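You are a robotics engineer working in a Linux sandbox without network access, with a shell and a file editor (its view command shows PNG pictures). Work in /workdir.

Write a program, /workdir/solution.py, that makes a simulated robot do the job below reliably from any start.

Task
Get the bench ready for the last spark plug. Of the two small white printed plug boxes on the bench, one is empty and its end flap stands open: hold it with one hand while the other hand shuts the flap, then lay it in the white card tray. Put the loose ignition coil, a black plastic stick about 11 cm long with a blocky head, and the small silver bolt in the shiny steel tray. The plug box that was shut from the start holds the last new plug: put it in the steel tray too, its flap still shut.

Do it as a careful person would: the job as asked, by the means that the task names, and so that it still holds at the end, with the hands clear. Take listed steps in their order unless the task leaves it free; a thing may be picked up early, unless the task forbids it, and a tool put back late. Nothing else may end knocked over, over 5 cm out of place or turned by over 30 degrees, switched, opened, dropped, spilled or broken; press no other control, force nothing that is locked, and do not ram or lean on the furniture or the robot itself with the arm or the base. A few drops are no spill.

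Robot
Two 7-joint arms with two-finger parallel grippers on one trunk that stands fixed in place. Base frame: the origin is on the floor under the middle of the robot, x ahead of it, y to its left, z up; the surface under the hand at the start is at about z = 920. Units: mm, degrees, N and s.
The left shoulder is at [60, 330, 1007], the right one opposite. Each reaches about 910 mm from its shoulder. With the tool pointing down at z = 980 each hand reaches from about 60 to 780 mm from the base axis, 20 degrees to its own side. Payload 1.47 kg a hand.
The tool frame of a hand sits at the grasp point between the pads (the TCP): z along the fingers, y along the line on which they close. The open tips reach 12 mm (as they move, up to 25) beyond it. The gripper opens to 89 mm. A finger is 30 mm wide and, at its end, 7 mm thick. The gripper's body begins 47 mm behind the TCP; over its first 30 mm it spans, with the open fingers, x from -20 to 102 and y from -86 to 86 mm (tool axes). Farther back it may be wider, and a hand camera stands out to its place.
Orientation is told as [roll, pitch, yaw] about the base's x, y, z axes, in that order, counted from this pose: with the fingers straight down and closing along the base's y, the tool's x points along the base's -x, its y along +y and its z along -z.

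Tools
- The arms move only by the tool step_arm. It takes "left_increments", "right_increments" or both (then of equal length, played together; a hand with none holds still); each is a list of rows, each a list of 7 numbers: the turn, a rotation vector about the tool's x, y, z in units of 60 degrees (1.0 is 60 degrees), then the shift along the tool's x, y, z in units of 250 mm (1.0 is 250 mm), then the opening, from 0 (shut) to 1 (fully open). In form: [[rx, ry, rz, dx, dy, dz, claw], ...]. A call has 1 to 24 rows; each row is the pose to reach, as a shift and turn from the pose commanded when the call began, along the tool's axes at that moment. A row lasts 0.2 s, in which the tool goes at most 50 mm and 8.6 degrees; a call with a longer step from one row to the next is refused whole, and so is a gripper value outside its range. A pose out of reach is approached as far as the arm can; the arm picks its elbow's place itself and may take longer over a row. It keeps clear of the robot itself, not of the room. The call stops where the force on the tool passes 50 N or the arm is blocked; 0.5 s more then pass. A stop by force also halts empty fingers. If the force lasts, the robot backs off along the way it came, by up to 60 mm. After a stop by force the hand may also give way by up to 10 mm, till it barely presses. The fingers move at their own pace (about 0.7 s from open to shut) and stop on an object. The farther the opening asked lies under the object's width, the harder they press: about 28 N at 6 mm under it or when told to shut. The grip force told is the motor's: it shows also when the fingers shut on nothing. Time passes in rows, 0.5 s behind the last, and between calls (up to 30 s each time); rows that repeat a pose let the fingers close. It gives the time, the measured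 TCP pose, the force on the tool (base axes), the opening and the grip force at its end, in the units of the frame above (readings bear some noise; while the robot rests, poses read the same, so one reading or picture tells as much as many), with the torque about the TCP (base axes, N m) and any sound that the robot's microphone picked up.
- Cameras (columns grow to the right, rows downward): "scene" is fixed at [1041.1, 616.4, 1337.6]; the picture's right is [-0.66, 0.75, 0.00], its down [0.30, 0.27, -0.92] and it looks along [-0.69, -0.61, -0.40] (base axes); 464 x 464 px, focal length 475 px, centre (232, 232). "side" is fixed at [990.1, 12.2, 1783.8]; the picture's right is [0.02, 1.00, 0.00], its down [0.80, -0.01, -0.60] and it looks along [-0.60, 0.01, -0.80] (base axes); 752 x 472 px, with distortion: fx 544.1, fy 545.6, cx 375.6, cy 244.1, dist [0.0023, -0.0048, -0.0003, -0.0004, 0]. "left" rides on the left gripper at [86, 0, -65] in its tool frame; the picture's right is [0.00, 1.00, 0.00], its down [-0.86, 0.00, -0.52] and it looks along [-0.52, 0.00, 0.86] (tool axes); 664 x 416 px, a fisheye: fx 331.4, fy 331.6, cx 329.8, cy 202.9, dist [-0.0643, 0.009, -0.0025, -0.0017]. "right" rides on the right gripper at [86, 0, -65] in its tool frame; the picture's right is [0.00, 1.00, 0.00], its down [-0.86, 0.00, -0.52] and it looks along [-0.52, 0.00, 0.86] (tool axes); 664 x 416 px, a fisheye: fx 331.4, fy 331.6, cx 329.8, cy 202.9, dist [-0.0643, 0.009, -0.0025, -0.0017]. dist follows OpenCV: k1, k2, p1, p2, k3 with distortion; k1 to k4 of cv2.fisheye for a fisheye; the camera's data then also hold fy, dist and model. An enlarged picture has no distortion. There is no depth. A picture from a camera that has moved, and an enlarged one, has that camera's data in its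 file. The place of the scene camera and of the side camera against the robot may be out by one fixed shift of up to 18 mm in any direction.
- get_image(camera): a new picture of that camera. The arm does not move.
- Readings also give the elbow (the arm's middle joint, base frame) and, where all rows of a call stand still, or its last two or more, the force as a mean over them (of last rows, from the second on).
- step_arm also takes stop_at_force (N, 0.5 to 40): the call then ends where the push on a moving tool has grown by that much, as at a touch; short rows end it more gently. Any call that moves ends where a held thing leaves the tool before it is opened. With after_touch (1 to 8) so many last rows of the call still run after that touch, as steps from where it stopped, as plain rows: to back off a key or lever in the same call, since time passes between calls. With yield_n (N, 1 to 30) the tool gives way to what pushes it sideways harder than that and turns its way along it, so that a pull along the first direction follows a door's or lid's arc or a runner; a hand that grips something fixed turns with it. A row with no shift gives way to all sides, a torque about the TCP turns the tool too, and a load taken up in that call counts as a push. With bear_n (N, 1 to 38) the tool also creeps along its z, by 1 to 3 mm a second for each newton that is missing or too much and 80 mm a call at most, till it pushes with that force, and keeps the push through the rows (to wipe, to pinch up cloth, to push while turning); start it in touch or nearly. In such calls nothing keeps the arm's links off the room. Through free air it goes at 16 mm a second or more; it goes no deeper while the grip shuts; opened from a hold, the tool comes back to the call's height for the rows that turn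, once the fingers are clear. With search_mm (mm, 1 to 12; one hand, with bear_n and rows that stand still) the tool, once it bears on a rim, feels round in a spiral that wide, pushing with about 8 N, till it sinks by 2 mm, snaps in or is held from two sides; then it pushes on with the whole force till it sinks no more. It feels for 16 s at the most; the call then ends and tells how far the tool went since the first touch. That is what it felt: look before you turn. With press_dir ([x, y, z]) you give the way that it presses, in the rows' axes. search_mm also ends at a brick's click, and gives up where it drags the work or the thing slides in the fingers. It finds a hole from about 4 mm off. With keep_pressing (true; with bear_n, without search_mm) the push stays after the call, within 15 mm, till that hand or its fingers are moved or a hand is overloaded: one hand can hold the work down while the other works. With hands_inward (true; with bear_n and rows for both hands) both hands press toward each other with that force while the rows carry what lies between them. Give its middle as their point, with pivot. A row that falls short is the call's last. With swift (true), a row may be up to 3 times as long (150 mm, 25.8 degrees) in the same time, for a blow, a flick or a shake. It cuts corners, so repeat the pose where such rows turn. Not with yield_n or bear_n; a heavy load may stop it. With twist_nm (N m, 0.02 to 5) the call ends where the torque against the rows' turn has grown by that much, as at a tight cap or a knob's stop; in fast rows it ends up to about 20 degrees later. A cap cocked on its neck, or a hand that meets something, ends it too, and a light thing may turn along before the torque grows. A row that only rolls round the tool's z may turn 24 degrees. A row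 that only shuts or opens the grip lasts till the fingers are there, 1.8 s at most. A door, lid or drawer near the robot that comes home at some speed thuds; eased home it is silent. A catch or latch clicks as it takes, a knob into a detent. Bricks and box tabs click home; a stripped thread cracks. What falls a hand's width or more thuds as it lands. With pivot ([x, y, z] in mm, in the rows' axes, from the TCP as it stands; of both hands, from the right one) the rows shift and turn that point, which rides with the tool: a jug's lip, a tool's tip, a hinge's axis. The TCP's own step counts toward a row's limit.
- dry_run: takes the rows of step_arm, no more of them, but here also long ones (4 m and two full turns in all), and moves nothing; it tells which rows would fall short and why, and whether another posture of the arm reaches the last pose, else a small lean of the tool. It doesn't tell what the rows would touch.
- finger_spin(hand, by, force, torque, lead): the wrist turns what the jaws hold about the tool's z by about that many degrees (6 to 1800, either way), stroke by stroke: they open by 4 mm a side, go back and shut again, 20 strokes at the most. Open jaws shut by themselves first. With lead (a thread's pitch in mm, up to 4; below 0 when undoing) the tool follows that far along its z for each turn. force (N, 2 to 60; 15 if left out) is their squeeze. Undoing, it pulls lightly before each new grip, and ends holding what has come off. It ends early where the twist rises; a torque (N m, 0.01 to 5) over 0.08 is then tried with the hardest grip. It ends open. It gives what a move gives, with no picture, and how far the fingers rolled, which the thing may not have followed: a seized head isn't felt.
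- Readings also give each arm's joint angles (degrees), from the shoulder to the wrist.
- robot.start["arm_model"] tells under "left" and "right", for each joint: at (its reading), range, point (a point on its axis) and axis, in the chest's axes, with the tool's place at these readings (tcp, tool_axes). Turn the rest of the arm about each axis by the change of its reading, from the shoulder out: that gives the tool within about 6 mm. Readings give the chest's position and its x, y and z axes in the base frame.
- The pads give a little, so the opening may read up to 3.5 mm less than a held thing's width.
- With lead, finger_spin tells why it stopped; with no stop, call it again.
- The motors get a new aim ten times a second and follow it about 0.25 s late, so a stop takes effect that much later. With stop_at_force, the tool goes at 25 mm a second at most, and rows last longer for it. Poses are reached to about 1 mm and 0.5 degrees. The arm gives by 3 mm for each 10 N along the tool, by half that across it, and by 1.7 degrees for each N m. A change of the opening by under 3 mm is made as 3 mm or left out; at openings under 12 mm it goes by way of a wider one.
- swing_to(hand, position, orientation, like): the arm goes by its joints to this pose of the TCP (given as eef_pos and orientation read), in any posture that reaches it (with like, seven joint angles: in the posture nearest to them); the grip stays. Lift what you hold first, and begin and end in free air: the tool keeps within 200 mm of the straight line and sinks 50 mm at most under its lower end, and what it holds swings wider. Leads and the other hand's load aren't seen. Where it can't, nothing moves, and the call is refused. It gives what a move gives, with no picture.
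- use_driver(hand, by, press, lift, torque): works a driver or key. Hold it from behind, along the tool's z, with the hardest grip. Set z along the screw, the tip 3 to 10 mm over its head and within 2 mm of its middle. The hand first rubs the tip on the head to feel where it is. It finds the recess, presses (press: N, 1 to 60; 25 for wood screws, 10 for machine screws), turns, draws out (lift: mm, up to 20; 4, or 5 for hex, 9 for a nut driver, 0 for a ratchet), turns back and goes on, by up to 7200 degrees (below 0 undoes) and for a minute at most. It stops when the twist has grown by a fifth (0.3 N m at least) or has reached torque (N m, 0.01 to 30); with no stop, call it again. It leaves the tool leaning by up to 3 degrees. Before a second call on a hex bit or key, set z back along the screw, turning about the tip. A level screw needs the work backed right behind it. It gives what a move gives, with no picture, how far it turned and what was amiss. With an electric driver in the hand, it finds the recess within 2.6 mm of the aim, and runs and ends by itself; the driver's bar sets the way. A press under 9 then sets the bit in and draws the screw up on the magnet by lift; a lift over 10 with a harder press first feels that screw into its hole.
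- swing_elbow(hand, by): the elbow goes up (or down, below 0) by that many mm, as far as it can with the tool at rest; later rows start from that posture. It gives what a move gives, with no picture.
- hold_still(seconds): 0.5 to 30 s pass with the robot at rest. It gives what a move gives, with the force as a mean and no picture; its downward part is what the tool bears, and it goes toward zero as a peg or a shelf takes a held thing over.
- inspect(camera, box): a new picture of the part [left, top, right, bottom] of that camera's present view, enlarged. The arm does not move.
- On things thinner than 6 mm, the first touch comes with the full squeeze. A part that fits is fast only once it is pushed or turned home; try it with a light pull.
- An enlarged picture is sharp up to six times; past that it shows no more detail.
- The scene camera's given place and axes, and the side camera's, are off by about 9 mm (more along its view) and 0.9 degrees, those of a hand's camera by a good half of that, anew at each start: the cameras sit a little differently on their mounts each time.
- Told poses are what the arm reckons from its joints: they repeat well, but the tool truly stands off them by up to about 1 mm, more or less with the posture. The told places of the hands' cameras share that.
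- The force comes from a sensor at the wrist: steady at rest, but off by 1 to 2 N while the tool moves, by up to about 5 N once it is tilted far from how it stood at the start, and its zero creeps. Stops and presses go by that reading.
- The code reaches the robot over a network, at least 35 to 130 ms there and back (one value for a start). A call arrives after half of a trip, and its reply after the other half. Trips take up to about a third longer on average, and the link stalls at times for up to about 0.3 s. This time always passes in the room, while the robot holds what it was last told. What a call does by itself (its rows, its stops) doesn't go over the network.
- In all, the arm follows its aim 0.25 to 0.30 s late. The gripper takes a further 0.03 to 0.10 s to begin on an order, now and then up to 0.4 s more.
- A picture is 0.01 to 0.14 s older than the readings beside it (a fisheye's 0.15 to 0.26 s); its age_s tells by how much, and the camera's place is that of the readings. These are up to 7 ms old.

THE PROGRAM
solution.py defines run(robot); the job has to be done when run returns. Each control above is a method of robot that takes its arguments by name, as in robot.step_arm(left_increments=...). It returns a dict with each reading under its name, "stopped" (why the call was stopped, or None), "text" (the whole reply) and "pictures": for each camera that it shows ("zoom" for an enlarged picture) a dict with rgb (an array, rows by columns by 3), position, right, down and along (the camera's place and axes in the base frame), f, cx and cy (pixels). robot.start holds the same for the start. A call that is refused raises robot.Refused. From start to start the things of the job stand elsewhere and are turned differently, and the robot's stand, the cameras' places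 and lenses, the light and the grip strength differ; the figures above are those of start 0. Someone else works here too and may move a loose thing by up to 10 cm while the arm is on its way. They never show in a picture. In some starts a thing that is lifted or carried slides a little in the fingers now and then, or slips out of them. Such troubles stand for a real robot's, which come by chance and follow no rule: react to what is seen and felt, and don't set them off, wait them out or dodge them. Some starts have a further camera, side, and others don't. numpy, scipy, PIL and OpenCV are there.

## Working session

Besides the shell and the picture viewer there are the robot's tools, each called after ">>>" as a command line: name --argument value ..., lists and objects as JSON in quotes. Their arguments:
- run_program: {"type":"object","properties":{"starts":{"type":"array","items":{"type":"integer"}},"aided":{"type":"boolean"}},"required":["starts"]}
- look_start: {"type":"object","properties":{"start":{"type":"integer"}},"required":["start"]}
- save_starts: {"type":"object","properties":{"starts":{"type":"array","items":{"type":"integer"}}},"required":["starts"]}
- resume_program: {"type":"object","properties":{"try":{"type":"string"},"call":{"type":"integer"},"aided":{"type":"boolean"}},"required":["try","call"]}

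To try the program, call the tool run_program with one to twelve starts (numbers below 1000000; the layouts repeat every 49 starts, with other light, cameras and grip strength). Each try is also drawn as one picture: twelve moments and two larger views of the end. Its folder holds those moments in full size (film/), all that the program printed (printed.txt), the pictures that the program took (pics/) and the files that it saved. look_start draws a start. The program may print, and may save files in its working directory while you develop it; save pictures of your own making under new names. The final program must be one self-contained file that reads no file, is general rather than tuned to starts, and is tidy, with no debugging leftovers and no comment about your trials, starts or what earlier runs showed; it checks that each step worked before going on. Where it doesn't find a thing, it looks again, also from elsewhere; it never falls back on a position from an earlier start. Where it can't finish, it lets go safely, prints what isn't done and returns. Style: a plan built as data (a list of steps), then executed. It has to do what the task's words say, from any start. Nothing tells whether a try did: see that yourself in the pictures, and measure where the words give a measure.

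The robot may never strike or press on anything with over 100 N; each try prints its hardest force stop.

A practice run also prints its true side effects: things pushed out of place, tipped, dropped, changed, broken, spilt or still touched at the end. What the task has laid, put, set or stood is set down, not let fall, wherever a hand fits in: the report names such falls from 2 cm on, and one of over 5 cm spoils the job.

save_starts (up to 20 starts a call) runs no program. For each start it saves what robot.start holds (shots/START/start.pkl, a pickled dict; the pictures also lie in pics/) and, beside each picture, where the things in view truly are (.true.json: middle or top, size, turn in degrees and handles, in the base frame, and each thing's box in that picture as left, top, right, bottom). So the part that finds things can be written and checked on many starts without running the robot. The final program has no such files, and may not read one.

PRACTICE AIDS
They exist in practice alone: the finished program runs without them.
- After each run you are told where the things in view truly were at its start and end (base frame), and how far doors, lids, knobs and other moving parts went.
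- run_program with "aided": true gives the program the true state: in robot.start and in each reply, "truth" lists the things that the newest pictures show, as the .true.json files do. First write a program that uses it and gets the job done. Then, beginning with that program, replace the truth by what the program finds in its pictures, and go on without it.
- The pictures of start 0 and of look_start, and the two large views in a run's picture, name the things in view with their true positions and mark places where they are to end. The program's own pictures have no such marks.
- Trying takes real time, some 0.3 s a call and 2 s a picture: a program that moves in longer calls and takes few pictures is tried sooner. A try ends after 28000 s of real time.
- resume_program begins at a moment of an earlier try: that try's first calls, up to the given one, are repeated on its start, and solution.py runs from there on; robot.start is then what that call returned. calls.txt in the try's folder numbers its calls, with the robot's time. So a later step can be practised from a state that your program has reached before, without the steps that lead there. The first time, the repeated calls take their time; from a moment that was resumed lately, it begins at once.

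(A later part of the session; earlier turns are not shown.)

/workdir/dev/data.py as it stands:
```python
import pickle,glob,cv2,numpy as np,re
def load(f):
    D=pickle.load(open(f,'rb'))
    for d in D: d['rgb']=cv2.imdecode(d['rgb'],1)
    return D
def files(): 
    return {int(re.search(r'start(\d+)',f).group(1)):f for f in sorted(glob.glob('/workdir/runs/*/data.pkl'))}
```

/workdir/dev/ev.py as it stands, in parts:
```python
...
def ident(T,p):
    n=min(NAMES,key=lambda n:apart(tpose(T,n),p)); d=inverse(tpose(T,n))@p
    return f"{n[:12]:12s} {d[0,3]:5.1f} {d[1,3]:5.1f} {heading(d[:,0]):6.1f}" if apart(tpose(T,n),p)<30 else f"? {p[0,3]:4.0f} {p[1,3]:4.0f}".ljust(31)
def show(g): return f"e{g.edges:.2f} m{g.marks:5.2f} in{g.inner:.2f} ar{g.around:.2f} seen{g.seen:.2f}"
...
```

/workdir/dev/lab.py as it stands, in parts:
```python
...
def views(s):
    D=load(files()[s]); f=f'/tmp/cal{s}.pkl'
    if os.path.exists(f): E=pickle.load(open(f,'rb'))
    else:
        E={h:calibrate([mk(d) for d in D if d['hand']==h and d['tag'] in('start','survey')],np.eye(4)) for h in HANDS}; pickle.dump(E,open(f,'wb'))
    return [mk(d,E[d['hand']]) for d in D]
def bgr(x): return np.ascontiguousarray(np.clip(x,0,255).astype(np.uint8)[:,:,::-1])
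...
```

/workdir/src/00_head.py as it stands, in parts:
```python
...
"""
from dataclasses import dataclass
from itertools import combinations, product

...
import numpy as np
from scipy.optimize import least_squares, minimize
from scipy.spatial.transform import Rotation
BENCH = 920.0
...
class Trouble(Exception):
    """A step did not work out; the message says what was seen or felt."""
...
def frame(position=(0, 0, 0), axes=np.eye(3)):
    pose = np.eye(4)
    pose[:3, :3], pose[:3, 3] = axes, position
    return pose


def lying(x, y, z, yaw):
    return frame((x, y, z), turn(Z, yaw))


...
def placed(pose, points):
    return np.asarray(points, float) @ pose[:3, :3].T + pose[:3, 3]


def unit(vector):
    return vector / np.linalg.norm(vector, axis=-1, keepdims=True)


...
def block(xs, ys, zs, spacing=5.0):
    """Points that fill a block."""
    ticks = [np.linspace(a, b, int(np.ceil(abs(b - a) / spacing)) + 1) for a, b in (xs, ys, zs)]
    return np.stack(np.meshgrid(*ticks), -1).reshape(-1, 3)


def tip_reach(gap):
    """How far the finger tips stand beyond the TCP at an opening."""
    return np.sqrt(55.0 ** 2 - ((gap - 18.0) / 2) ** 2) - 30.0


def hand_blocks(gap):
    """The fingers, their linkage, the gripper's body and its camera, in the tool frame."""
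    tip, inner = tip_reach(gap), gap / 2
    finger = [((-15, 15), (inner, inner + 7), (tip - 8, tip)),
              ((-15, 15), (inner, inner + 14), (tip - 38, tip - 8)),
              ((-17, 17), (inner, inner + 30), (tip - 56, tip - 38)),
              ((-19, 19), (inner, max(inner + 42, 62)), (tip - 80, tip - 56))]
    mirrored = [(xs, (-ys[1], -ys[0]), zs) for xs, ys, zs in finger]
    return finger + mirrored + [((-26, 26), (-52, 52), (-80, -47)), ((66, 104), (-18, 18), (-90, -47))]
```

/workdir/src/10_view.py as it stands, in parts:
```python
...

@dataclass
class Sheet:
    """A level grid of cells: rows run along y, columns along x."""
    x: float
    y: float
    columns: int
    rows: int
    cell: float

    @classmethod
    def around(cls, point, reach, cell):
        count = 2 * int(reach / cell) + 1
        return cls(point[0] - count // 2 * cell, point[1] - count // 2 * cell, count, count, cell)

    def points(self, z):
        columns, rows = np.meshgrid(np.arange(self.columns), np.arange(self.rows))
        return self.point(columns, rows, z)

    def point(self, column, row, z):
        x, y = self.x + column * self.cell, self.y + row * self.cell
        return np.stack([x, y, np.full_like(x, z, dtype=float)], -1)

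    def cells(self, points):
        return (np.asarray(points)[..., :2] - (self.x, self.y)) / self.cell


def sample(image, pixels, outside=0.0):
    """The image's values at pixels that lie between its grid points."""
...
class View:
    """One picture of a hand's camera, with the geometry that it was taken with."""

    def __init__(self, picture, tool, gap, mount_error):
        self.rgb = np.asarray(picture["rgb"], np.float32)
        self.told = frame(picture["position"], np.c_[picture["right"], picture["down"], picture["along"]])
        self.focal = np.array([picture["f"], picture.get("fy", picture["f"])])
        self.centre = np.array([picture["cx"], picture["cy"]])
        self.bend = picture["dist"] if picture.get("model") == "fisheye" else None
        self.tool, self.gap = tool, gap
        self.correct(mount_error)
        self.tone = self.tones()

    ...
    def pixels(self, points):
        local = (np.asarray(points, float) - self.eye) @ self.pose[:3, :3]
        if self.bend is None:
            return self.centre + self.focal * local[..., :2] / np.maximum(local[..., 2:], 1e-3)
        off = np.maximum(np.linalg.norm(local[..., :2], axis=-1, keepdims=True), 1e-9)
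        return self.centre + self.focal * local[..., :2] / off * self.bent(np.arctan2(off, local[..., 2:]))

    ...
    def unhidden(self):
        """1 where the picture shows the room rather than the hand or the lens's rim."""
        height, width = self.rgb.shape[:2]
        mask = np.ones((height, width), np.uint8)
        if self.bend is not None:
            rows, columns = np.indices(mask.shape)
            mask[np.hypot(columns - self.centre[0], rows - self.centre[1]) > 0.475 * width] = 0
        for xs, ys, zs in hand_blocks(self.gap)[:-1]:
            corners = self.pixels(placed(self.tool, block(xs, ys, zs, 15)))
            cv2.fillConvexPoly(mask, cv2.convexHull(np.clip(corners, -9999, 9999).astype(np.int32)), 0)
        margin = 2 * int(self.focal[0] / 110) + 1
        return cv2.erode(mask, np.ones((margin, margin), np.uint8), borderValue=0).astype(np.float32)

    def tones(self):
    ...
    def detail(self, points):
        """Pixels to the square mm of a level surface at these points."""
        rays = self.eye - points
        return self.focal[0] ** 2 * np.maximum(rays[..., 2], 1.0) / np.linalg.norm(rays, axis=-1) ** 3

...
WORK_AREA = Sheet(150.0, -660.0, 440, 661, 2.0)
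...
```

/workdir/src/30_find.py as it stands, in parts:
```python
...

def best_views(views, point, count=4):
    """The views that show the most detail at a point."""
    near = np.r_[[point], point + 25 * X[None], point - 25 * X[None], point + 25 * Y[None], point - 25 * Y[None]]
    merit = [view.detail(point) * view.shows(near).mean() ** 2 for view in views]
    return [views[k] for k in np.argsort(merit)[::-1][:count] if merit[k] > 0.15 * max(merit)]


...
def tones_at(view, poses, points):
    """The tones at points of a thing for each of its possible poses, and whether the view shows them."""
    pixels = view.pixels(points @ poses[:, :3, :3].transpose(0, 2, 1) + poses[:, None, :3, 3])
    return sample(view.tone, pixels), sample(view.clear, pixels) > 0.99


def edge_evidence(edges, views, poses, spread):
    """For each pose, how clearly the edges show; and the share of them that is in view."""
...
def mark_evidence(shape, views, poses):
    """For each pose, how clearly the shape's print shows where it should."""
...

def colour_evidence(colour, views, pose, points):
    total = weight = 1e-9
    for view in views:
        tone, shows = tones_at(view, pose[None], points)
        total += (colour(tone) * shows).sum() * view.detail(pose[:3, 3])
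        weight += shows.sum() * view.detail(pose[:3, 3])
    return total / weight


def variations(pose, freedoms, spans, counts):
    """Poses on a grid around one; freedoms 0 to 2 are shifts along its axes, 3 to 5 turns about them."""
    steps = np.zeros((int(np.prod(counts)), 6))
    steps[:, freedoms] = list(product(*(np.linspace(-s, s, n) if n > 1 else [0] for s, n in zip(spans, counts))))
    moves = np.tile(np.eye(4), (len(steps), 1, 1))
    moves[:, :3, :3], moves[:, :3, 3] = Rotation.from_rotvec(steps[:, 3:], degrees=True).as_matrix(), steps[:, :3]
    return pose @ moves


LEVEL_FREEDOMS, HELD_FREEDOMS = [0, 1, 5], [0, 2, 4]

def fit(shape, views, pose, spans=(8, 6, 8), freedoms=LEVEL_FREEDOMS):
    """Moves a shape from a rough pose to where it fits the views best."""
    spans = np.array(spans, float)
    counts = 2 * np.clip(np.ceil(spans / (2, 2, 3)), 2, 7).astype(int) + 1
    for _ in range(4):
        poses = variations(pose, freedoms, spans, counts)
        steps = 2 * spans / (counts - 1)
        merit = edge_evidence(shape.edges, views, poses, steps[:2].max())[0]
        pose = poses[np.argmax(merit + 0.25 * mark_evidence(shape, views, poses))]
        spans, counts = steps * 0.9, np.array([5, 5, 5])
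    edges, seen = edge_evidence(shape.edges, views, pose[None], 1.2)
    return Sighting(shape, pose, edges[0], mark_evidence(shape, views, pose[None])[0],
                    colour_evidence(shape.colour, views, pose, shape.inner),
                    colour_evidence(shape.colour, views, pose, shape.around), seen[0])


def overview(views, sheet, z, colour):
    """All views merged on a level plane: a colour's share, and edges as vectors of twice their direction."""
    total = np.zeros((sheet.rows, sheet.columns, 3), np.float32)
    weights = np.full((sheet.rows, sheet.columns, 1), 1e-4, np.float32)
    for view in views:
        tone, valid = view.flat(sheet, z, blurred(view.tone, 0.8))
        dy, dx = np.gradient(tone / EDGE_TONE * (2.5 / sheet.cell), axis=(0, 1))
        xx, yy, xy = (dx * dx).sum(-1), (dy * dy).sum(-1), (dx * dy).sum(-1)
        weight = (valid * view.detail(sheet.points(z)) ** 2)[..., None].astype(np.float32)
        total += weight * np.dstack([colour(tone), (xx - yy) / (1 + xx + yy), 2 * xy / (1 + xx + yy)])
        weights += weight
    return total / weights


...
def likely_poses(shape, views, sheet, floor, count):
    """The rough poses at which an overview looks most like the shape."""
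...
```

View /tmp/m.png

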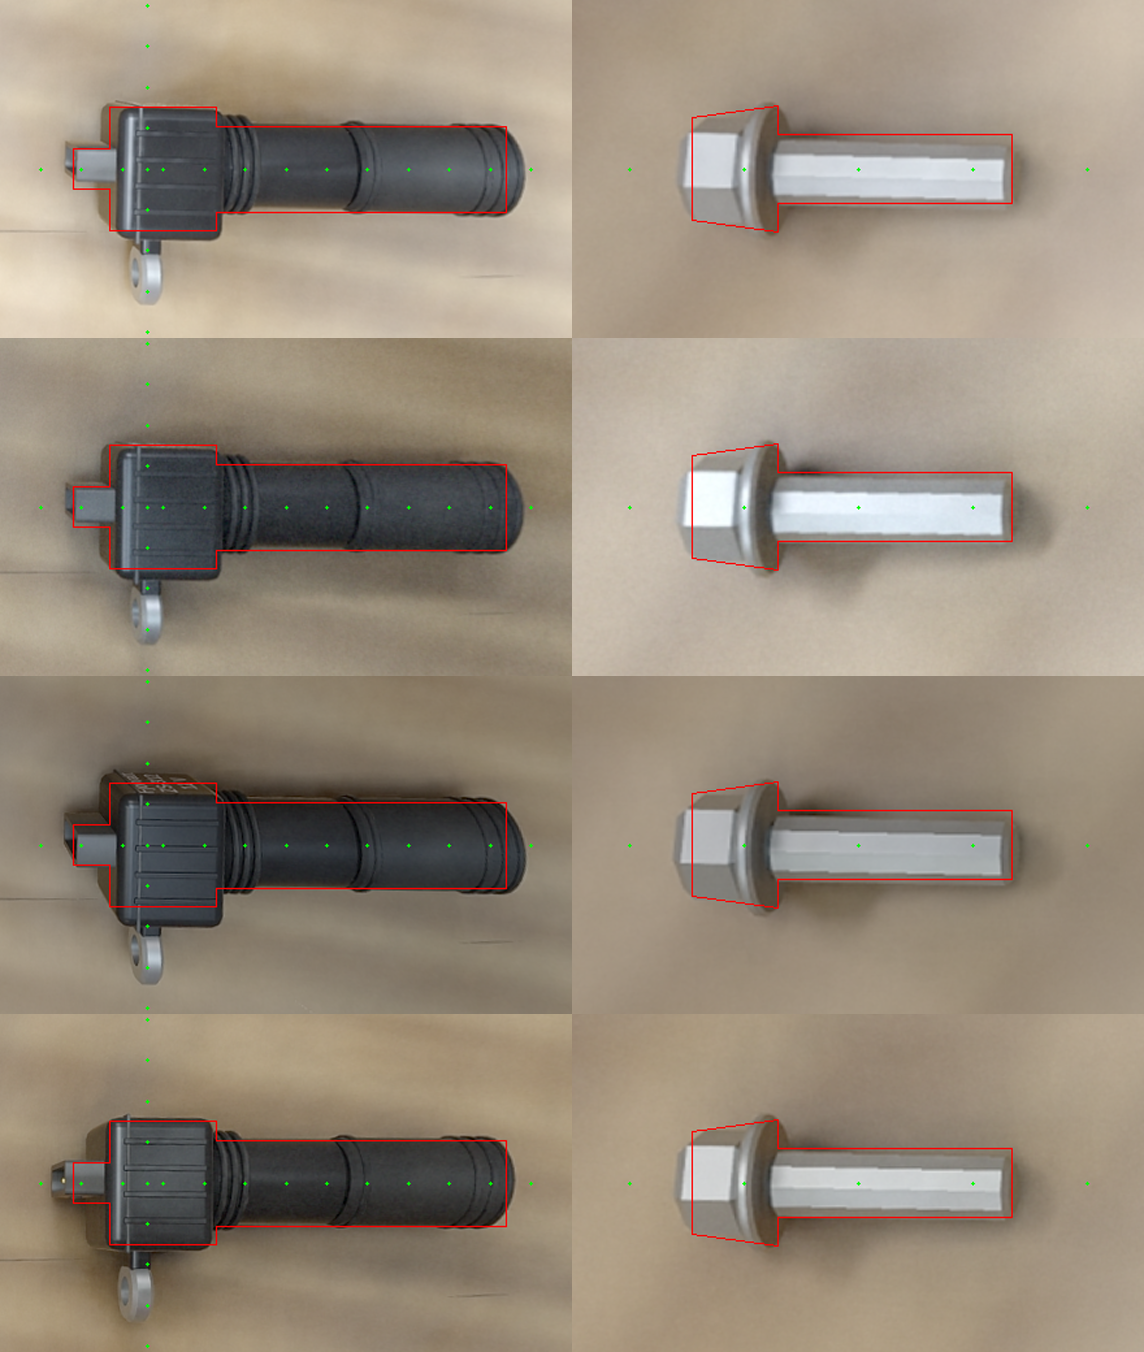

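```bash
cd /workdir; python3 - <<'E'
s=open('src/10_view.py').read()
s=s.replace('''        for xs, ys, zs in hand_blocks(self.gap)[:-1]:
            corners = self.pixels(placed(self.tool, block(xs, ys, zs, 15)))
            cv2.fillConvexPoly(mask, cv2.convexHull(np.clip(corners, -9999, 9999).astype(np.int32)), 0)
        margin = 2 * int(self.focal[0] / 110) + 1
        return cv2.erode(mask, np.ones((margin, margin), np.uint8), borderValue=0).astype(np.float32)
''','''        for spans in jaw_blocks(self.gap):
            cv2.fillConvexPoly(mask, self.silhouette(placed(self.tool, block(*spans, 15))), 0)
        return cv2.erode(mask, np.ones((7, 7), np.uint8), borderValue=0).astype(np.float32)

    def silhouette(self, points):
        return cv2.convexHull(np.clip(self.pixels(points), -9999, 9999).round().astype(np.int32))

    def without(self, points, margin=3.0):
        """This view, leaving out what a convex body and a margin around it cover."""
        view, outline = copy(self), self.silhouette(points)
        width = 2 * margin * self.focal[0] / np.linalg.norm(points.mean(0) - self.eye)
        view.clear = cv2.polylines(cv2.fillConvexPoly(self.clear.copy(), outline, 0), [outline], True, 0,
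                                   int(width) + 1)
        return view
''')
s=s.replace('''        self.bend = picture["dist"] if picture.get("model") == "fisheye" else None
''','''        self.bend = picture["dist"]
''')
s=s.replace('''        if self.bend is None:
            return self.centre + self.focal * local[..., :2] / np.maximum(local[..., 2:], 1e-3)
''','')
s=s.replace('''        height, width = self.rgb.shape[:2]
        mask = np.ones((height, width), np.uint8)
        if self.bend is not None:
            rows, columns = np.indices(mask.shape)
            mask[np.hypot(columns - self.centre[0], rows - self.centre[1]) > 0.475 * width] = 0
''','''        rows, columns = np.indices(self.rgb.shape[:2])
        mask = (np.hypot(columns - self.centre[0], rows - self.centre[1]) < 0.475 * rows.shape[1]).astype(np.uint8)
''')
s=s.replace('''"""One picture of a hand's camera,''','''"""One picture of a hand's fisheye camera,''')
open('src/10_view.py','w').write(s)
s=open('src/00_head.py').read()
s=s.replace("from dataclasses import dataclass\n","from copy import copy\nfrom dataclasses import dataclass, field\n").replace(", minimize","")
a=s.index("def hand_blocks")
s=s[:a]+'''def jaw_blocks(gap):
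    """The fingers, their linkage and the front of the gripper's body, in the tool frame."""
    tip, inner = tip_reach(gap), gap / 2
    finger = [((-15, 15), (inner, inner + 7), (tip - 8, tip)),
              ((-15, 15), (inner, inner + 14), (tip - 38, tip - 8)),
              ((-17, 17), (inner, inner + 30), (tip - 56, tip - 38)),
              ((-19, 19), (inner, max(inner + 42, 62)), (tip - 80, tip - 56))]
    mirrored = [(xs, (-ys[1], -ys[0]), zs) for xs, ys, zs in finger]
    return finger + mirrored + [((-26, 26), (-52, 52), (-80, -47))]


@lru_cache(maxsize=None)
def hand_points(gap):
    """Points that stand for the whole hand with its camera, in the tool frame."""
    blocks = jaw_blocks(gap) + [((66, 104), (-18, 18), (-90, -47)), ((-56, -26), (-25, 25), (-130, -90))]
    return np.concatenate([block(*spans, 7.5 if spans[2][1] > 0 else 15) for spans in blocks])


'''
s=s.replace("from itertools","from functools import lru_cache\nfrom itertools")
open('src/00_head.py','w').write(s)
E
cat > src/20_shapes.py <<'E'
# ---------------------------------------------------------------- what the things look like

EDGE_TONE = np.float32([0.15, 0.3])


def ramp(values, start, end):
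    return np.clip((values - start) / (end - start), 0, 1)


def plain(tone):
    """White, grey or black, as opposed to wood and to strong colours."""
    return ramp(tone[..., 0], 0.07, 0.2) * ramp(tone[..., 0], 1.2, 0.9)


def paper(tone):
    return ramp(tone[..., 0], 0.07, 0.2) * ramp(tone[..., 1], -0.35, 0.15)


def black(tone):
    return plain(tone + np.float32([0.07, 0])) * ramp(tone[..., 1], -0.3, -0.7)


def clutter(tone):
    """Anything but bare wood."""
    return np.maximum.reduce([ramp(tone[..., 0], 0.13, 0.27), ramp(tone[..., 0], -0.14, -0.28),
                              ramp(tone[..., 1], -0.9, -1.3)])


def edge(start, end, faces, radius=0.0, spacing=4.0):
    """Samples of an edge: place, direction, the normals of its two faces, and a radius if it is round."""
    start, end = np.array(start, float), np.array(end, float)
    count = max(int(np.linalg.norm(end - start) / spacing), 1)
    return [np.r_[start + (end - start) * (k + 0.5) / count, unit(end - start), *faces, radius] for k in range(count)]


def cuboid_edges(xs, ys, zs, spacing=4.0):
    spans, samples = (xs, ys, zs), []
    for along, first, second in product(range(3), (0, 1), (0, 1)):
        a, b = (along + 1) % 3, (along + 2) % 3
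        ends = np.zeros((2, 3))
        ends[:, along], ends[:, a], ends[:, b] = spans[along], spans[a][first], spans[b][second]
        samples += edge(*ends, (np.eye(3)[a] * (2 * first - 1), np.eye(3)[b] * (2 * second - 1)), 0, spacing)
    return samples


def rod_edges(start, end, radius, spacing=4.0):
    return [sample for side in (Y, -Y) for sample in edge(start * X, end * X, (side, 0 * side), radius, spacing)]


def rim_edges(outline, z):
    samples = []
    for start, end in zip(outline, np.roll(outline, -1, 0)):
        along = np.r_[end - start, 0]
        samples += edge(np.r_[start, z], np.r_[end, z], (Z, unit(np.cross(along, Z))), spacing=6.0)
    return samples


def rounded(half_length, half_width, radius):
    """The outline of a rectangle with round corners, anticlockwise."""
    angles = np.radians([quarter + step for quarter in range(0, 360, 90) for step in (0.1, 30, 60, 89.9)])
    ways = np.c_[np.cos(angles), np.sin(angles)]
    return np.sign(ways) * (half_length - radius, half_width - radius) + radius * ways


def mirrored_outline(upper):
    """The outline of a thing that is alike on both sides, from the points of one side, tip first."""
    upper = np.array(upper, float)
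    return np.r_[upper, upper[::-1] * (1, -1)]


@dataclass(eq=False)
class Shape:
    """What a thing looks like as it lies.

    Its frame is `rest` above what it lies on and `top` under its highest part; the outline shows best at `level`.
    `marks` are pairs of points of which the first is bluer. A sighting counts from the merit `least` on, and
    `wary` weighs the signs that the outline is only part of something larger.
    """
    rest: float
    top: float
    level: float
    outline: np.ndarray
    colour: callable
    edges: list
    least: float
    wary: float
    marks: tuple = ()
    two_ended: bool = True

    def __post_init__(self):
        self.edges = np.array(self.edges)
        self.reach = np.linalg.norm(self.outline, axis=1).max()
        self.margin = min(9.0, 0.4 * self.reach)
        spots = block((-1, 1), (-1, 1), (0, 0), 0.035) * (self.reach + self.margin) + Z * self.level
        depth = self.depth(spots)
        self.inner = spots[depth > 0.2 * self.margin]
        self.around = spots[(depth < -0.3 * self.margin) & (depth > -self.margin)]
        self.sectors = np.digitize(self.around[:, 0], self.outline[:, 0].min() + np.ptp(self.outline[:, 0])
                                   * np.array([0, 0.5, 1]))
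        rim = np.concatenate([np.linspace(a, b, int(np.linalg.norm(b - a) / 6) + 1, endpoint=False)
                              for a, b in zip(self.outline, np.roll(self.outline, -1, 0))])
        self.body = np.concatenate([np.c_[rim, np.full(len(rim), z)] for z in (-self.rest, self.top)])

    def depth(self, points):
        """How far inside the outline points lie, seen from above; negative outside."""
        start, run = self.outline, np.roll(self.outline, -1, 0) - self.outline
        offset = np.asarray(points)[..., None, :2] - start
        along = np.clip((offset * run).sum(-1) / (run * run).sum(-1), 0, 1)
        distance = np.linalg.norm(offset - along[..., None] * run, axis=-1).min(-1)
        crossing = (offset[..., 1] < 0) != (offset[..., 1] < run[:, 1])
        side = (offset[..., 0] * run[:, 1] - offset[..., 1] * run[:, 0]) * run[:, 1] < 0
        return np.where((crossing & side).sum(-1) % 2, distance, -distance)


HINGE = np.array([51.0, 0.0, 12.5])
FLAP_LENGTH = 25.0
FLAP_OPEN = 130.0


def on_flap(angle, along, across=0.0):
    """A point of the flap in the box's frame; the flap hangs from the hinge at 0 and is level at 90."""
    return HINGE + along * np.array([np.sin(np.radians(angle)), 0, -np.cos(np.radians(angle))]) + across * Y


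def flap_edges(angle):
    way = unit(on_flap(angle, 1) - HINGE)
    face = np.cross(way, Y)
    sides = [edge(on_flap(angle, 2, y), on_flap(angle, FLAP_LENGTH, y), (face, np.sign(y) * Y), spacing=2.0)
             for y in (-12.5, 12.5)]
    return sides[0] + sides[1] + edge(on_flap(angle, FLAP_LENGTH, -12), on_flap(angle, FLAP_LENGTH, 12), (face, way))


def flap_face(angle):
    return np.array([on_flap(angle, along, across) for along, across in product((10, 14, 18, 22), (-9, -3, 3, 9))])


def box_shape(flap=None):
    """A plug box with a green band at its far end and a blue digit by its flap, which is shut or at an angle."""
    band = block((-48.5, -42), (-9, 9), (12.5, 12.5), 6.5)
    digit = block((44.5, 44.5), (-8, 9), (12.5, 12.5), 3.5)
    marks = np.r_[band, digit], np.r_[block((-38, -37.5), (-9, 9), (12.5, 12.5), 6.5), digit - 8 * X]
    edges = cuboid_edges((-50, 50.5), (-12.5, 12.5), (-12.5, 12.5)) + edge((-40, -12, 12.5), (-40, 12, 12.5), (Z, Z))
    end = 50.5 if flap is None else on_flap(flap, FLAP_LENGTH)[0]
    shape = Shape(12.5, 12.5, 12.5, mirrored_outline([(end, 12.5), (-50, 12.5)]), paper,
                  edges + ([] if flap is None else flap_edges(flap)), 0.4, 0.4, marks)
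    if flap is not None:
        shape.body = np.r_[shape.body, [on_flap(flap, FLAP_LENGTH, y) for y in (-12.5, 12.5)]]
    return shape


def coil_shape(side):
    """The coil, whose mounting tab sticks out to one side (1 or -1) of its head."""
    plain_side = [(54, 10.5), (-17, 10.5), (-17, 15), (-43, 15), (-43, 5), (-54, 5)]
    tab_side = plain_side[:3] + [(-31, 15), (-31, 33), (-38, 33), (-38, 15)] + plain_side[3:]
    outline = np.r_[np.array(tab_side) * (1, side), np.array(plain_side[::-1]) * (1, -side)]
    edges = (cuboid_edges((-43, -17), (-15, 15), (-12, 12)) + rod_edges(-12, 52, 10.7, 3.0)
             + cuboid_edges((-53, -46), (-5, 5), (-4, 4)) + edge((55, -7, 0), (55, 7, 0), (X, 0 * X), spacing=2.0))
    tab = block((-36, -33), (22 * side, 30 * side), (2, 2), 3)
    return Shape(12.0, 13.0, 2.0, outline, black, edges, 0.5, 0.6, (tab, tab * (1, -1, 1)))


SHUT_BOX, OPEN_BOX = box_shape(), box_shape(FLAP_OPEN)
COILS = coil_shape(1), coil_shape(-1)
BOLT = Shape(4.5, 7.0, 0.0, mirrored_outline([(13.5, 3), (-7, 3), (-7, 5.5), (-14.5, 4.5)]), plain,
             rod_edges(-6, 13, 3.0, 2.0) + rod_edges(-14, -10, 4.5, 1.3) + rod_edges(-9, -7.5, 5.9, 0.7)
             + edge((13.8, -2, 0), (13.8, 2, 0), (X, 0 * X), spacing=1.0)
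             + edge((-14.7, -3, 0), (-14.7, 3, 0), (-X, 0 * X), spacing=1.5), 0.35, 1.2)
CARD_TRAY = Shape(0.0, 30.0, 30.0, rounded(70, 45, 1), plain, cuboid_edges((-70, 70), (-45, 45), (0, 30), 7.0),
                  0.35, 0.5, two_ended=False)
STEEL_TRAY = Shape(0.0, 25.0, 24.5, rounded(75, 55, 16), plain, rim_edges(rounded(75, 55, 16), 24.5),
                   0.48, 0.2, two_ended=False)


E
python3 - <<'E'
s=open('/workdir/src/30_find.py').read()
a=s.index("@dataclass\nclass Sighting"); b=s.index("def best_views")
s=s[:a]+'''@dataclass
class Sighting:
    """A shape fitted to pictures, and how well each kind of evidence bears it out (0 to 1)."""
    shape: Shape
    pose: np.ndarray
    edges: float
    seen: float
    marks: float
    inner: float
    around: float

    @property
    def merit(self):
        return self.edges + 0.25 * self.marks - 0.5 * (1 - self.inner) - self.shape.wary * self.around

    @property
    def sure(self):
        return self.merit >= self.shape.least and self.seen > 0.3


'''+s[b:]
a=s.index("def colour_evidence"); b=s.index("def variations")
s=s[:a]+'''def colour_evidence(colour, views, pose, points):
    """The share of a thing's points that show a colour."""
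    total, weight = 0.0, 1e-9
    for view in views:
        tone, shows = tones_at(view, pose[None], points)
        total += (colour(tone) * shows).sum() * view.detail(pose[:3, 3])
        weight += shows.sum() * view.detail(pose[:3, 3])
    return total / weight


def surround_evidence(shape, views, pose):
    """How much of a shape's own colour goes on beyond its outline, at its ends or along its sides."""
    views = [view.without(placed(pose, shape.body), 1.0) for view in views]
    shares = [colour_evidence(shape.colour, views, pose, shape.around[shape.sectors == k]) for k in range(4)]
    return np.sqrt(np.mean(np.square(shares)))


'''+s[b:]
a=s.index("def fit("); b=s.index("def overview")
s=s[:a]+'''def fit(shape, views, pose, spans=(8, 6, 8), freedoms=LEVEL_FREEDOMS, on_wood=True):
    """Moves a shape from a rough pose to where it fits the views best."""
    spans = np.array(spans, float)
    counts = 2 * np.clip(np.ceil(spans / (2, 2, 3)), 2, 7).astype(int) + 1
    for _ in range(4):
        poses = variations(pose, freedoms, spans, counts)
        steps = 2 * spans / (counts - 1)
        merit = edge_evidence(shape.edges, views, poses, steps[:2].max())[0]
        merit += 0.25 * mark_evidence(shape, views, poses) - 0.001 * np.linalg.norm(poses - pose, axis=(1, 2))
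        pose = poses[np.argmax(merit)]
        spans, counts = steps * 0.9, np.array([5, 5, 5])
    edges, seen = edge_evidence(shape.edges, views, pose[None], 1.2)
    return Sighting(shape, pose, edges[0], seen[0], mark_evidence(shape, views, pose[None])[0],
                    colour_evidence(shape.colour, views, pose, shape.inner),
                    surround_evidence(shape, views, pose) if on_wood else 0.0)


'''+s[b:]
s+='''def search(shapes, views, sheet, count, allowed=lambda pose: True):
    """Sightings on a sheet of a thing that has one of these shapes, the best first."""
    sightings = []
    for rough in [pose for pose in likely_poses(shapes[0], views, sheet, BENCH, 2 * count) if allowed(pose)][:count]:
        near = best_views(views, rough[:3, 3])
        turns = (0, 180) if shapes[0].two_ended else (0,)
        spans = (22, 4, 6) if shapes[0] in (SHUT_BOX, OPEN_BOX) else (8, 6, 8)
        fits = [fit(shape, near, rough @ lying(0, 0, 0, yaw), spans) for shape, yaw in product(shapes, turns) if near]
        sightings += sorted(fits, key=lambda sighting: -sighting.merit)[:1]
    return sorted(sightings, key=lambda sighting: -sighting.merit)


def flap_evidence(views, pose, angles):
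    """How clearly a box's flap shows at the likeliest of these angles."""
    views = [view.without(placed(pose, SHUT_BOX.body), 0.5) for view in views]
    return max(np.sqrt(edge_evidence(np.array(flap_edges(angle)), views, pose[None], 1.5)[0][0]
                       * colour_evidence(plain, views, pose, flap_face(angle))) for angle in angles)


def bench_outline(views):
    """The outline of the wooden top, in cells of the work area."""
    wood = overview(views, WORK_AREA, BENCH, lambda tone: 1 - clutter(tone))[..., 0] > 0.5
    wood = cv2.morphologyEx(wood.astype(np.uint8), cv2.MORPH_OPEN, np.ones((11, 11), np.uint8))
    patches = cv2.findContours(wood, cv2.RETR_EXTERNAL, cv2.CHAIN_APPROX_SIMPLE)[0]
    if not patches:
        raise Trouble("the bench's top is not to be seen")
    return cv2.convexHull(max(patches, key=cv2.contourArea))


@dataclass
class Room:
    """How far each cell of a sheet lies from the nearest thing in the way; negative within it."""
    sheet: Sheet
    distances: np.ndarray

    @classmethod
    def seen(cls, views, sheet):
        layers = overview(views, sheet, BENCH + 14, clutter)
        taken = ((layers[..., 0] > 0.5) | (np.linalg.norm(layers[..., 1:], axis=-1) > 0.3)).astype(np.uint8)
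        taken = cv2.morphologyEx(taken, cv2.MORPH_CLOSE, np.ones((int(12 / sheet.cell) | 1,) * 2, np.uint8))
        taken = cv2.morphologyEx(taken, cv2.MORPH_OPEN, np.ones((3, 3), np.uint8))
        outside, inside = (np.minimum(cv2.distanceTransform(m, cv2.DIST_L2, 5), 99) for m in (1 - taken, taken))
        return cls(sheet, (outside - inside) * sheet.cell)

    def at(self, points):
        return sample(self.distances.astype(np.float32), self.sheet.cells(points))


'''
open('/workdir/src/30_find.py','w').write(s)
E
cd /workdir; sed -i 's/^def show(g).*/def show(g): return f"M{g.merit:5.2f}{chr(42) if g.sure else chr(32)} e{g.edges:.2f} m{g.marks:5.2f} in{g.inner:.2f} ar{g.around:.2f} seen{g.seen:.2f}"/' dev/ev.py
sed -i "s/return \[mk(d,E\[d\['hand'\]\]) for d in D\]/return [mk(d,E[d['hand']]) for d in D if 'zoom' not in d['tag']]/" dev/lab.py
cat > dev/ev4.py <<'E'
exec(open('/workdir/dev/ev.py').read().split("if __name__")[0])
K={'box':(SHUT_BOX,),'coil':COILS,'bolt':(BOLT,),'card':(CARD_TRAY,),'steel':(STEEL_TRAY,)}
WANT={'box':'number','coil':'ignition','bolt':'coil bolt','card':'white','steel':'steel'}
for s in map(int,sys.argv[1:]):
    V=views(s); T=V[-1].truth; S=[v for v in V if v.tag in('start','survey')]; hull=bench_outline(S)
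    ok=lambda p: cv2.pointPolygonTest(hull,WORK_AREA.cells(p[:3,3]).tolist(),True)>5
    def out(kind,where,g,W):
        i=ident(T,g.pose); fl=f' flap{flap_evidence(W,g.pose,[130]):.2f}' if kind=='box' else ''
        print(kind,where,'T' if i.startswith(WANT[kind]) else 'F',f'{s:2d}',i,show(g),fl)
    for k,sh in K.items():
        for g in search(sh,S,WORK_AREA,4,ok): out(k,'survey',g,best_views(S,g.pose[:3,3]))
        for v in V:
            if v.tag.startswith(WANT[k]):
                for g in search(sh,[v],Sheet.around(T[v.tag]['centre'],220,1.5),3,ok): out(k,'close',g,[v])
E
cat > dev/sum4.py <<'E'
import re,collections
G=collections.defaultdict(list)
for l in open('/tmp/a.txt').readlines()+open('/tmp/b.txt').readlines():
    w=l.split(); G[tuple(w[:3])].append((float(re.search(r' M *(-?[\d.]+)',l).group(1)),l.rstrip()))
for k in sorted(G):
    L=sorted(G[k],reverse=k[2]=='F'); print(k,len(L), sorted(re.findall(r'(number .).*flap(\S+)',l)[0] for _,l in L) if k[0]=='box' and k[2]=='T' else '')
    for _,l in L[:2]: print('   ',l)
E
time (python3 dev/ev4.py 1 4 12 21 > /tmp/a.txt & python3 dev/ev4.py 32 36 46 48 > /tmp/b.txt; wait); python3 dev/sum4.py
```

```text
('bolt', 'close', 'F') 15 
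    bolt close F 12 ?  292  -22                     M 0.53* e0.64 m 0.00 in1.00 ar0.09 seen0.53
    bolt close F 36 ?  429  357                     M 0.44* e0.57 m 0.00 in1.00 ar0.10 seen0.75
('bolt', 'close', 'T') 8 
    bolt close T 21 coil bolt      0.4  -0.4   -1.1 M 0.64* e0.72 m 0.00 in1.00 ar0.07 seen1.00
    bolt close T  4 coil bolt     -0.0  -0.5   -0.4 M 0.71* e0.71 m 0.00 in1.00 ar0.00 seen1.00
('bolt', 'survey', 'F') 24 
    bolt survey F 32 ?  665 -652                     M 0.61* e0.74 m 0.00 in0.96 ar0.10 seen0.97
    bolt survey F 48 ?  615 -566                     M 0.58* e0.72 m 0.00 in0.93 ar0.09 seen1.00
('bolt', 'survey', 'T') 8 
    bolt survey T  1 coil bolt      1.4   0.6   -4.6 M 0.45* e0.60 m 0.00 in0.96 ar0.11 seen1.00
    bolt survey T 36 coil bolt      0.5   0.5   -2.6 M 0.47* e0.62 m 0.00 in0.97 ar0.12 seen1.00
('box', 'close', 'F') 24 
    box close F 21 ?  357 -273                     M 0.49* e0.58 m 0.03 in0.88 ar0.09 seen1.00  flap0.84
    box close F 46 ?  556 -246                     M 0.44* e0.57 m 0.07 in0.74 ar0.03 seen1.00  flap0.00
('box', 'close', 'T') 24 [('number 1', '0.43'), ('number 1', '0.76'), ('number 1', '0.78'), ('number 1', '0.78'), ('number 1', '0.84'), ('number 1', '0.84'), ('number 1', '0.84'), ('number 1', '0.85'), ('number 1', '0.87'), ('number 1', '0.87'), ('number 1', '0.90'), ('number 1', '0.90'), ('number 3', '0.00'), ('number 3', '0.00'), ('number 3', '0.00'), ('number 3', '0.00'), ('number 3', '0.00'), ('number 3', '0.00'), ('number 3', '0.00'), ('number 3', '0.00'), ('number 3', '0.10'), ('number 3', '0.20'), ('number 3', '0.20'), ('number 3', '0.37')]
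    box close T 36 number 1 plu  29.3   0.9 -179.6 M 0.54* e0.66 m 0.06 in0.97 ar0.30 seen1.00  flap0.90
    box close T  1 number 3 plu  -0.7  -0.9    0.3 M 0.61* e0.54 m 0.84 in0.97 ar0.30 seen1.00  flap0.10
('box', 'survey', 'F') 16 
    box survey F 21 ?  651  520                     M 0.41* e0.74 m 0.66 in0.00 ar0.01 seen1.00  flap0.00
    box survey F 36 ?  842 -194                     M 0.34  e0.69 m 0.03 in0.35 ar0.09 seen1.00  flap0.21
('box', 'survey', 'T') 16 [('number 1', '0.73'), ('number 1', '0.80'), ('number 1', '0.80'), ('number 1', '0.83'), ('number 1', '0.83'), ('number 1', '0.84'), ('number 1', '0.86'), ('number 1', '0.87'), ('number 3', '0.00'), ('number 3', '0.02'), ('number 3', '0.05'), ('number 3', '0.05'), ('number 3', '0.06'), ('number 3', '0.08'), ('number 3', '0.10'), ('number 3', '0.29')]
    box survey T  4 number 1 plu   0.1   0.6   -0.2 M 0.54* e0.55 m 0.55 in0.98 ar0.33 seen0.92  flap0.73
    box survey T 48 number 1 plu   0.3  -0.2   -0.4 M 0.58* e0.60 m 0.54 in0.96 ar0.35 seen1.00  flap0.84
('card', 'close', 'F') 8 
    card close F  1 steel parts   25.4 -12.5  -95.6 M 0.26  e0.37 m 0.00 in0.79 ar0.00 seen0.67
    card close F 12 steel parts   -4.8 -12.4   -0.2 M 0.17  e0.49 m 0.00 in1.00 ar0.65 seen0.91
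('card', 'close', 'T') 8 
    card close T 21 white card t  -0.2  -0.4    0.2 M 0.52* e0.80 m 0.00 in1.00 ar0.56 seen1.00
    card close T 32 white card t   0.7   0.2  179.6 M 0.52* e0.73 m 0.00 in1.00 ar0.41 seen1.00
('card', 'survey', 'F') 10 
    card survey F 46 steel parts    0.5   5.4 -179.7 M 0.33  e0.60 m 0.00 in1.00 ar0.53 seen1.00
    card survey F 36 steel parts   -0.5  -8.9 -179.5 M 0.33  e0.60 m 0.00 in1.00 ar0.53 seen0.87
('card', 'survey', 'T') 8 
    card survey T 21 white card t   0.8   0.3    0.4 M 0.40* e0.63 m 0.00 in1.00 ar0.47 seen0.60
    card survey T  1 white card t  -0.0  -0.2  179.7 M 0.50* e0.58 m 0.00 in1.00 ar0.16 seen0.91
('coil', 'close', 'F') 16 
    coil close F 46 ? 1018  473                     M 0.56* e0.43 m 0.76 in0.87 ar0.00 seen0.96
    coil close F 48 ?  806  398                     M 0.55* e0.51 m 0.25 in0.95 ar0.00 seen0.92
('coil', 'close', 'T') 8 
    coil close T  4 ignition coi   2.2   0.3    0.7 M 0.82* e0.71 m 0.66 in0.90 ar0.00 seen1.00
    coil close T  1 ignition coi   2.1   0.0    1.2 M 0.83* e0.70 m 0.73 in0.90 ar0.00 seen1.00
('coil', 'survey', 'F') 24 
    coil survey F 46 ? 1005  349                     M 0.63* e0.69 m 0.08 in0.85 ar0.01 seen0.60
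    coil survey F 48 ?  813  521                     M 0.57* e0.62 m 0.01 in0.92 ar0.02 seen0.88
('coil', 'survey', 'T') 8 
    coil survey T  4 ignition coi   0.6   0.2    0.5 M 0.64* e0.72 m 0.38 in0.66 ar0.00 seen0.93
    coil survey T  1 ignition coi   0.9  -1.1    1.0 M 0.67* e0.72 m 0.50 in0.65 ar0.00 seen0.96
('steel', 'close', 'F') 8 
    steel close F 21 white card t   1.6  -5.1    0.7 M 0.56* e0.67 m 0.00 in0.97 ar0.51 seen0.50
    steel close F  1 white card t   1.2  -6.1 -173.8 M 0.56* e0.57 m 0.00 in0.97 ar0.00 seen0.53
('steel', 'close', 'T') 8 
    steel close T  1 steel parts   -0.1   0.9 -179.7 M 0.69* e0.75 m 0.00 in1.00 ar0.29 seen1.00
    steel close T  4 steel parts   -0.1  -1.2 -179.8 M 0.70* e0.71 m 0.00 in1.00 ar0.08 seen1.00
('steel', 'survey', 'F') 12 
    steel survey F 48 white card t   1.3  -6.0  179.9 M 0.40  e0.44 m 0.00 in0.92 ar0.02 seen0.83
    steel survey F 32 white card t   2.2  -7.7 -179.7 M 0.40  e0.46 m 0.00 in0.92 ar0.13 seen0.87
('steel', 'survey', 'T') 8 
    steel survey T  1 steel parts    0.6  -2.2 -179.9 M 0.57* e0.64 m 0.00 in1.00 ar0.35 seen0.91
    steel survey T  4 steel parts    0.4  -1.4 -179.7 M 0.66* e0.69 m 0.00 in1.00 ar0.13 seen0.84
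real	1m5.945s
user	2m6.749s
sys	0m1.534s
```

```bash
cd /workdir; python3 - <<'E'
s=open('src/20_shapes.py').read()
a=s.index("        self.around = spots["); b=s.index("        rim = np.conc")
s=s[:a]+'''        ring = spots[(depth < -0.3 * self.margin) & (depth > -self.margin)]
        beyond = block((0.3 * self.margin, min(0.7 * self.reach, 24)), (-1, 1), (0, 0), 1) * (1, 0.5 * self.margin, 1)
        self.around = [ring[ring[:, 1] > 0], ring[ring[:, 1] < 0],
                       (self.outline[:, 0].max(), 0, self.level) + beyond,
                       (self.outline[:, 0].min(), 0, self.level) - beyond]
'''+s[b:]
open('src/20_shapes.py','w').write(s)
s=open('src/30_find.py').read()
s=s.replace('''        weight += shows.sum() * view.detail(pose[:3, 3])
''','''        weight += max(shows.sum(), 0.3 * len(points)) * view.detail(pose[:3, 3])
''')
s=s.replace('''    """How much of a shape's own colour goes on beyond its outline, at its ends or along its sides."""''','''    """How much there is but wood beyond a shape's outline, at its ends or along its sides."""''')
s=s.replace('''[colour_evidence(shape.colour, views, pose, shape.around[shape.sectors == k]) for k in range(4)]''','''[colour_evidence(clutter, views, pose, points) for points in shape.around]''')
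open('src/30_find.py','w').write(s)
s=open('dev/ev4.py').read().replace("(SHUT_BOX,)","(SHUT_BOX,OPEN_BOX)").replace("show(g),fl","show(g),fl,'O' if g.shape is OPEN_BOX else ''")
open('dev/ev4.py','w').write(s)
E
sed -i 's/L\[:2\]/L[:3]/' dev/sum4.py
time (python3 dev/ev4.py 1 4 12 21 > /tmp/a.txt & python3 dev/ev4.py 32 36 46 48 > /tmp/b.txt; wait); python3 dev/sum4.py | cut -c1-150; grep "^box.* T " /tmp/a.txt /tmp/b.txt | grep -E "number 3.* O|number 1.* $"
```

```text
('bolt', 'close', 'F') 15 
    bolt close F 12 ?  292  -22                     M 0.38* e0.64 m 0.00 in1.00 ar0.21 seen0.53
    bolt close F 36 ?  311    5                     M 0.28  e0.55 m 0.00 in1.00 ar0.22 seen0.58
    bolt close F  4 ?  324    4                     M 0.22  e0.54 m 0.00 in1.00 ar0.27 seen0.42
('bolt', 'close', 'T') 8 
    bolt close T  4 coil bolt     -0.0  -0.5   -0.4 M 0.71* e0.71 m 0.00 in1.00 ar0.00 seen1.00
    bolt close T 21 coil bolt      0.4  -0.4   -1.1 M 0.72* e0.72 m 0.00 in1.00 ar0.00 seen1.00
    bolt close T  1 coil bolt      0.9  -0.6   -0.4 M 0.73* e0.75 m 0.00 in0.98 ar0.00 seen1.00
('bolt', 'survey', 'F') 24 
    bolt survey F  1 ?  924  652                     M 0.62* e0.69 m 0.00 in1.00 ar0.06 seen1.00
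    bolt survey F  4 ?  780  603                     M 0.56* e0.68 m 0.00 in0.92 ar0.07 seen1.00
    bolt survey F  1 ?  922  610                     M 0.56* e0.66 m 0.00 in0.97 ar0.08 seen1.00
('bolt', 'survey', 'T') 8 
    bolt survey T  4 coil bolt      0.7   1.1   -3.5 M 0.56* e0.58 m 0.00 in0.96 ar0.00 seen1.00
    bolt survey T  1 coil bolt      1.4   0.6   -4.6 M 0.57* e0.60 m 0.00 in0.96 ar0.01 seen1.00
    bolt survey T 36 coil bolt      0.5   0.5   -2.6 M 0.59* e0.62 m 0.00 in0.97 ar0.02 seen1.00
('box', 'close', 'F') 24 
    box close F 32 ?  754 -418                     M 0.38  e0.62 m 0.12 in0.82 ar0.47 seen1.00  flap0.88 O
    box close F 21 ?  355 -273                     M 0.37  e0.62 m 0.05 in0.86 ar0.50 seen1.00  flap0.70 O
    box close F  1 ?  561 -311                     M 0.33  e0.61 m-0.02 in0.86 ar0.50 seen1.00  flap0.00 O
('box', 'close', 'T') 24 [('number 1', '0.43'), ('number 1', '0.78'), ('number 1', '0.78'), ('number 1', '0.83'), ('number 1', '0.84'), ('number 1', '
    box close T 36 number 1 plu  29.3   1.0 -180.0 M 0.50* e0.69 m 0.05 in0.98 ar0.48 seen1.00  flap0.91 O
    box close T 36 number 1 plu   1.1   0.8 -179.7 M 0.64* e0.78 m 0.64 in0.96 ar0.70 seen1.00  flap0.43
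    box close T 36 number 1 plu  -0.1   0.6    0.8 M 0.72* e0.70 m 0.92 in0.88 ar0.38 seen1.00  flap0.83 O
('box', 'survey', 'F') 16 
    box survey F 21 ?  651  520                     M 0.38  e0.74 m 0.66 in0.00 ar0.08 seen1.00  flap0.00
    box survey F  4 ?  793 -234                     M 0.18  e0.66 m 0.12 in0.37 ar0.50 seen0.94  flap0.28 O
    box survey F 46 ?  942 -312                     M 0.17  e0.66 m-0.03 in0.48 ar0.56 seen1.00  flap0.05
('box', 'survey', 'T') 16 [('number 1', '0.70'), ('number 1', '0.73'), ('number 1', '0.78'), ('number 1', '0.80'), ('number 1', '0.82'), ('number 1', 
    box survey T 36 number 1 plu   0.1   0.4    0.4 M 0.65* e0.66 m 0.69 in0.96 ar0.40 seen1.00  flap0.80 O
    box survey T  4 number 1 plu   0.1   0.8   -0.2 M 0.66* e0.55 m 0.55 in0.98 ar0.03 seen0.93  flap0.70 O
    box survey T  1 number 3 plu  -0.4  -0.7   -0.0 M 0.69* e0.63 m 0.42 in0.99 ar0.10 seen1.00  flap0.06
('card', 'close', 'F') 8 
    card close F 12 steel parts   -4.8 -12.4   -0.2 M 0.29  e0.49 m 0.00 in1.00 ar0.39 seen0.91
    card close F  1 steel parts   25.4 -12.5  -95.6 M 0.26  e0.37 m 0.00 in0.79 ar0.00 seen0.67
    card close F 32 ?  405  -48                     M 0.06  e0.40 m 0.00 in0.84 ar0.53 seen0.69
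('card', 'close', 'T') 8 
    card close T 46 white card t  -1.0  -0.2    0.2 M 0.47* e0.73 m 0.00 in1.00 ar0.52 seen1.00
    card close T 32 white card t   0.7   0.2  179.6 M 0.49* e0.73 m 0.00 in1.00 ar0.46 seen1.00
    card close T 21 white card t  -0.2  -0.4    0.2 M 0.52* e0.80 m 0.00 in1.00 ar0.55 seen1.00
('card', 'survey', 'F') 10 
    card survey F 36 steel parts   -0.5  -8.9 -179.5 M 0.42* e0.60 m 0.00 in1.00 ar0.36 seen0.87
    card survey F 46 steel parts    0.5   5.4 -179.7 M 0.41* e0.60 m 0.00 in1.00 ar0.36 seen1.00
    card survey F 32 steel parts    0.4  -3.1    0.0 M 0.40* e0.59 m 0.00 in1.00 ar0.39 seen1.00
('card', 'survey', 'T') 8 
    card survey T 21 white card t   0.8   0.3    0.4 M 0.49* e0.63 m 0.00 in1.00 ar0.28 seen0.60
    card survey T 32 white card t   0.4  -0.9  179.6 M 0.54* e0.61 m 0.00 in1.00 ar0.15 seen0.93
    card survey T 46 white card t  -0.5   0.3    0.3 M 0.54* e0.65 m 0.00 in1.00 ar0.22 seen1.00
('coil', 'close', 'F') 16 
    coil close F 48 ?  806  398                     M 0.55* e0.51 m 0.25 in0.95 ar0.01 seen0.92
    coil close F 46 ? 1000  348                     M 0.49  e0.36 m 0.82 in0.86 ar0.01 seen1.00
    coil close F 46 ? 1018  473                     M 0.45  e0.43 m 0.76 in0.87 ar0.18 seen0.96
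('coil', 'close', 'T') 8 
    coil close T  4 ignition coi   2.2   0.3    0.7 M 0.80* e0.71 m 0.66 in0.90 ar0.05 seen1.00
    coil close T 12 ignition coi   1.8  -1.0    1.6 M 0.81* e0.73 m 0.76 in0.85 ar0.06 seen1.00
    coil close T  1 ignition coi   2.1   0.0    1.2 M 0.83* e0.70 m 0.73 in0.90 ar0.00 seen1.00
('coil', 'survey', 'F') 24 
    coil survey F 46 ? 1005  349                     M 0.63* e0.69 m 0.08 in0.83 ar0.00 seen0.60
    coil survey F 36 ?  903  574                     M 0.47  e0.48 m 0.72 in0.82 ar0.16 seen1.00
    coil survey F 36 ?  898  441                     M 0.41  e0.41 m 0.71 in0.80 ar0.13 seen0.82
('coil', 'survey', 'T') 8 
    coil survey T  4 ignition coi   0.6   0.2    0.5 M 0.64* e0.72 m 0.38 in0.66 ar0.00 seen0.93
    coil survey T  1 ignition coi   0.9  -1.1    1.0 M 0.66* e0.72 m 0.50 in0.65 ar0.02 seen0.96
    coil survey T 12 ignition coi   1.4  -1.7    1.5 M 0.74* e0.71 m 0.59 in0.77 ar0.01 seen0.97
('steel', 'close', 'F') 8 
    steel close F 21 white card t   1.6  -5.1    0.7 M 0.62* e0.67 m 0.00 in0.97 ar0.18 seen0.50
    steel close F  1 white card t   1.2  -6.1 -173.8 M 0.55* e0.57 m 0.00 in0.97 ar0.03 seen0.53
    steel close F  1 ?  599  118                     M 0.19  e0.35 m 0.00 in0.89 ar0.56 seen0.63
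('steel', 'close', 'T') 8 
    steel close T  1 steel parts   -0.1   0.9 -179.7 M 0.71* e0.75 m 0.00 in1.00 ar0.22 seen1.00
    steel close T  4 steel parts   -0.1  -1.2 -179.8 M 0.71* e0.71 m 0.00 in1.00 ar0.00 seen1.00
    steel close T 46 steel parts    0.0   0.0 -179.7 M 0.74* e0.77 m 0.00 in1.00 ar0.12 seen1.00
('steel', 'survey', 'F') 12 
    steel survey F 48 white card t   1.3  -6.0  179.9 M 0.41  e0.44 m 0.00 in0.92 ar0.00 seen0.83
    steel survey F 32 white card t   2.2  -7.7 -179.7 M 0.38  e0.46 m 0.00 in0.92 ar0.20 seen0.87
    steel survey F 12 white card t   2.9   6.6    0.5 M 0.36  e0.41 m 0.00 in0.91 ar0.02 seen1.00
('steel', 'survey', 'T') 8 
    steel survey T  1 steel parts    0.6  -2.2 -179.9 M 0.62* e0.64 m 0.00 in1.00 ar0.10 seen0.91
    steel survey T  4 steel parts    0.4  -1.4 -179.7 M 0.69* e0.69 m 0.00 in1.00 ar0.01 seen0.84
    steel survey T 12 steel parts    0.1  -0.9    0.3 M 0.72* e0.73 m 0.00 in1.00 ar0.03 seen0.82
/tmp/b.txt:box close T 36 number 1 plu   1.1   0.8 -179.7 M 0.64* e0.78 m 0.64 in0.96 ar0.70 seen1.00  flap0.43 
real	1m11.096s
user	2m17.033s
sys	0m1.401s
```

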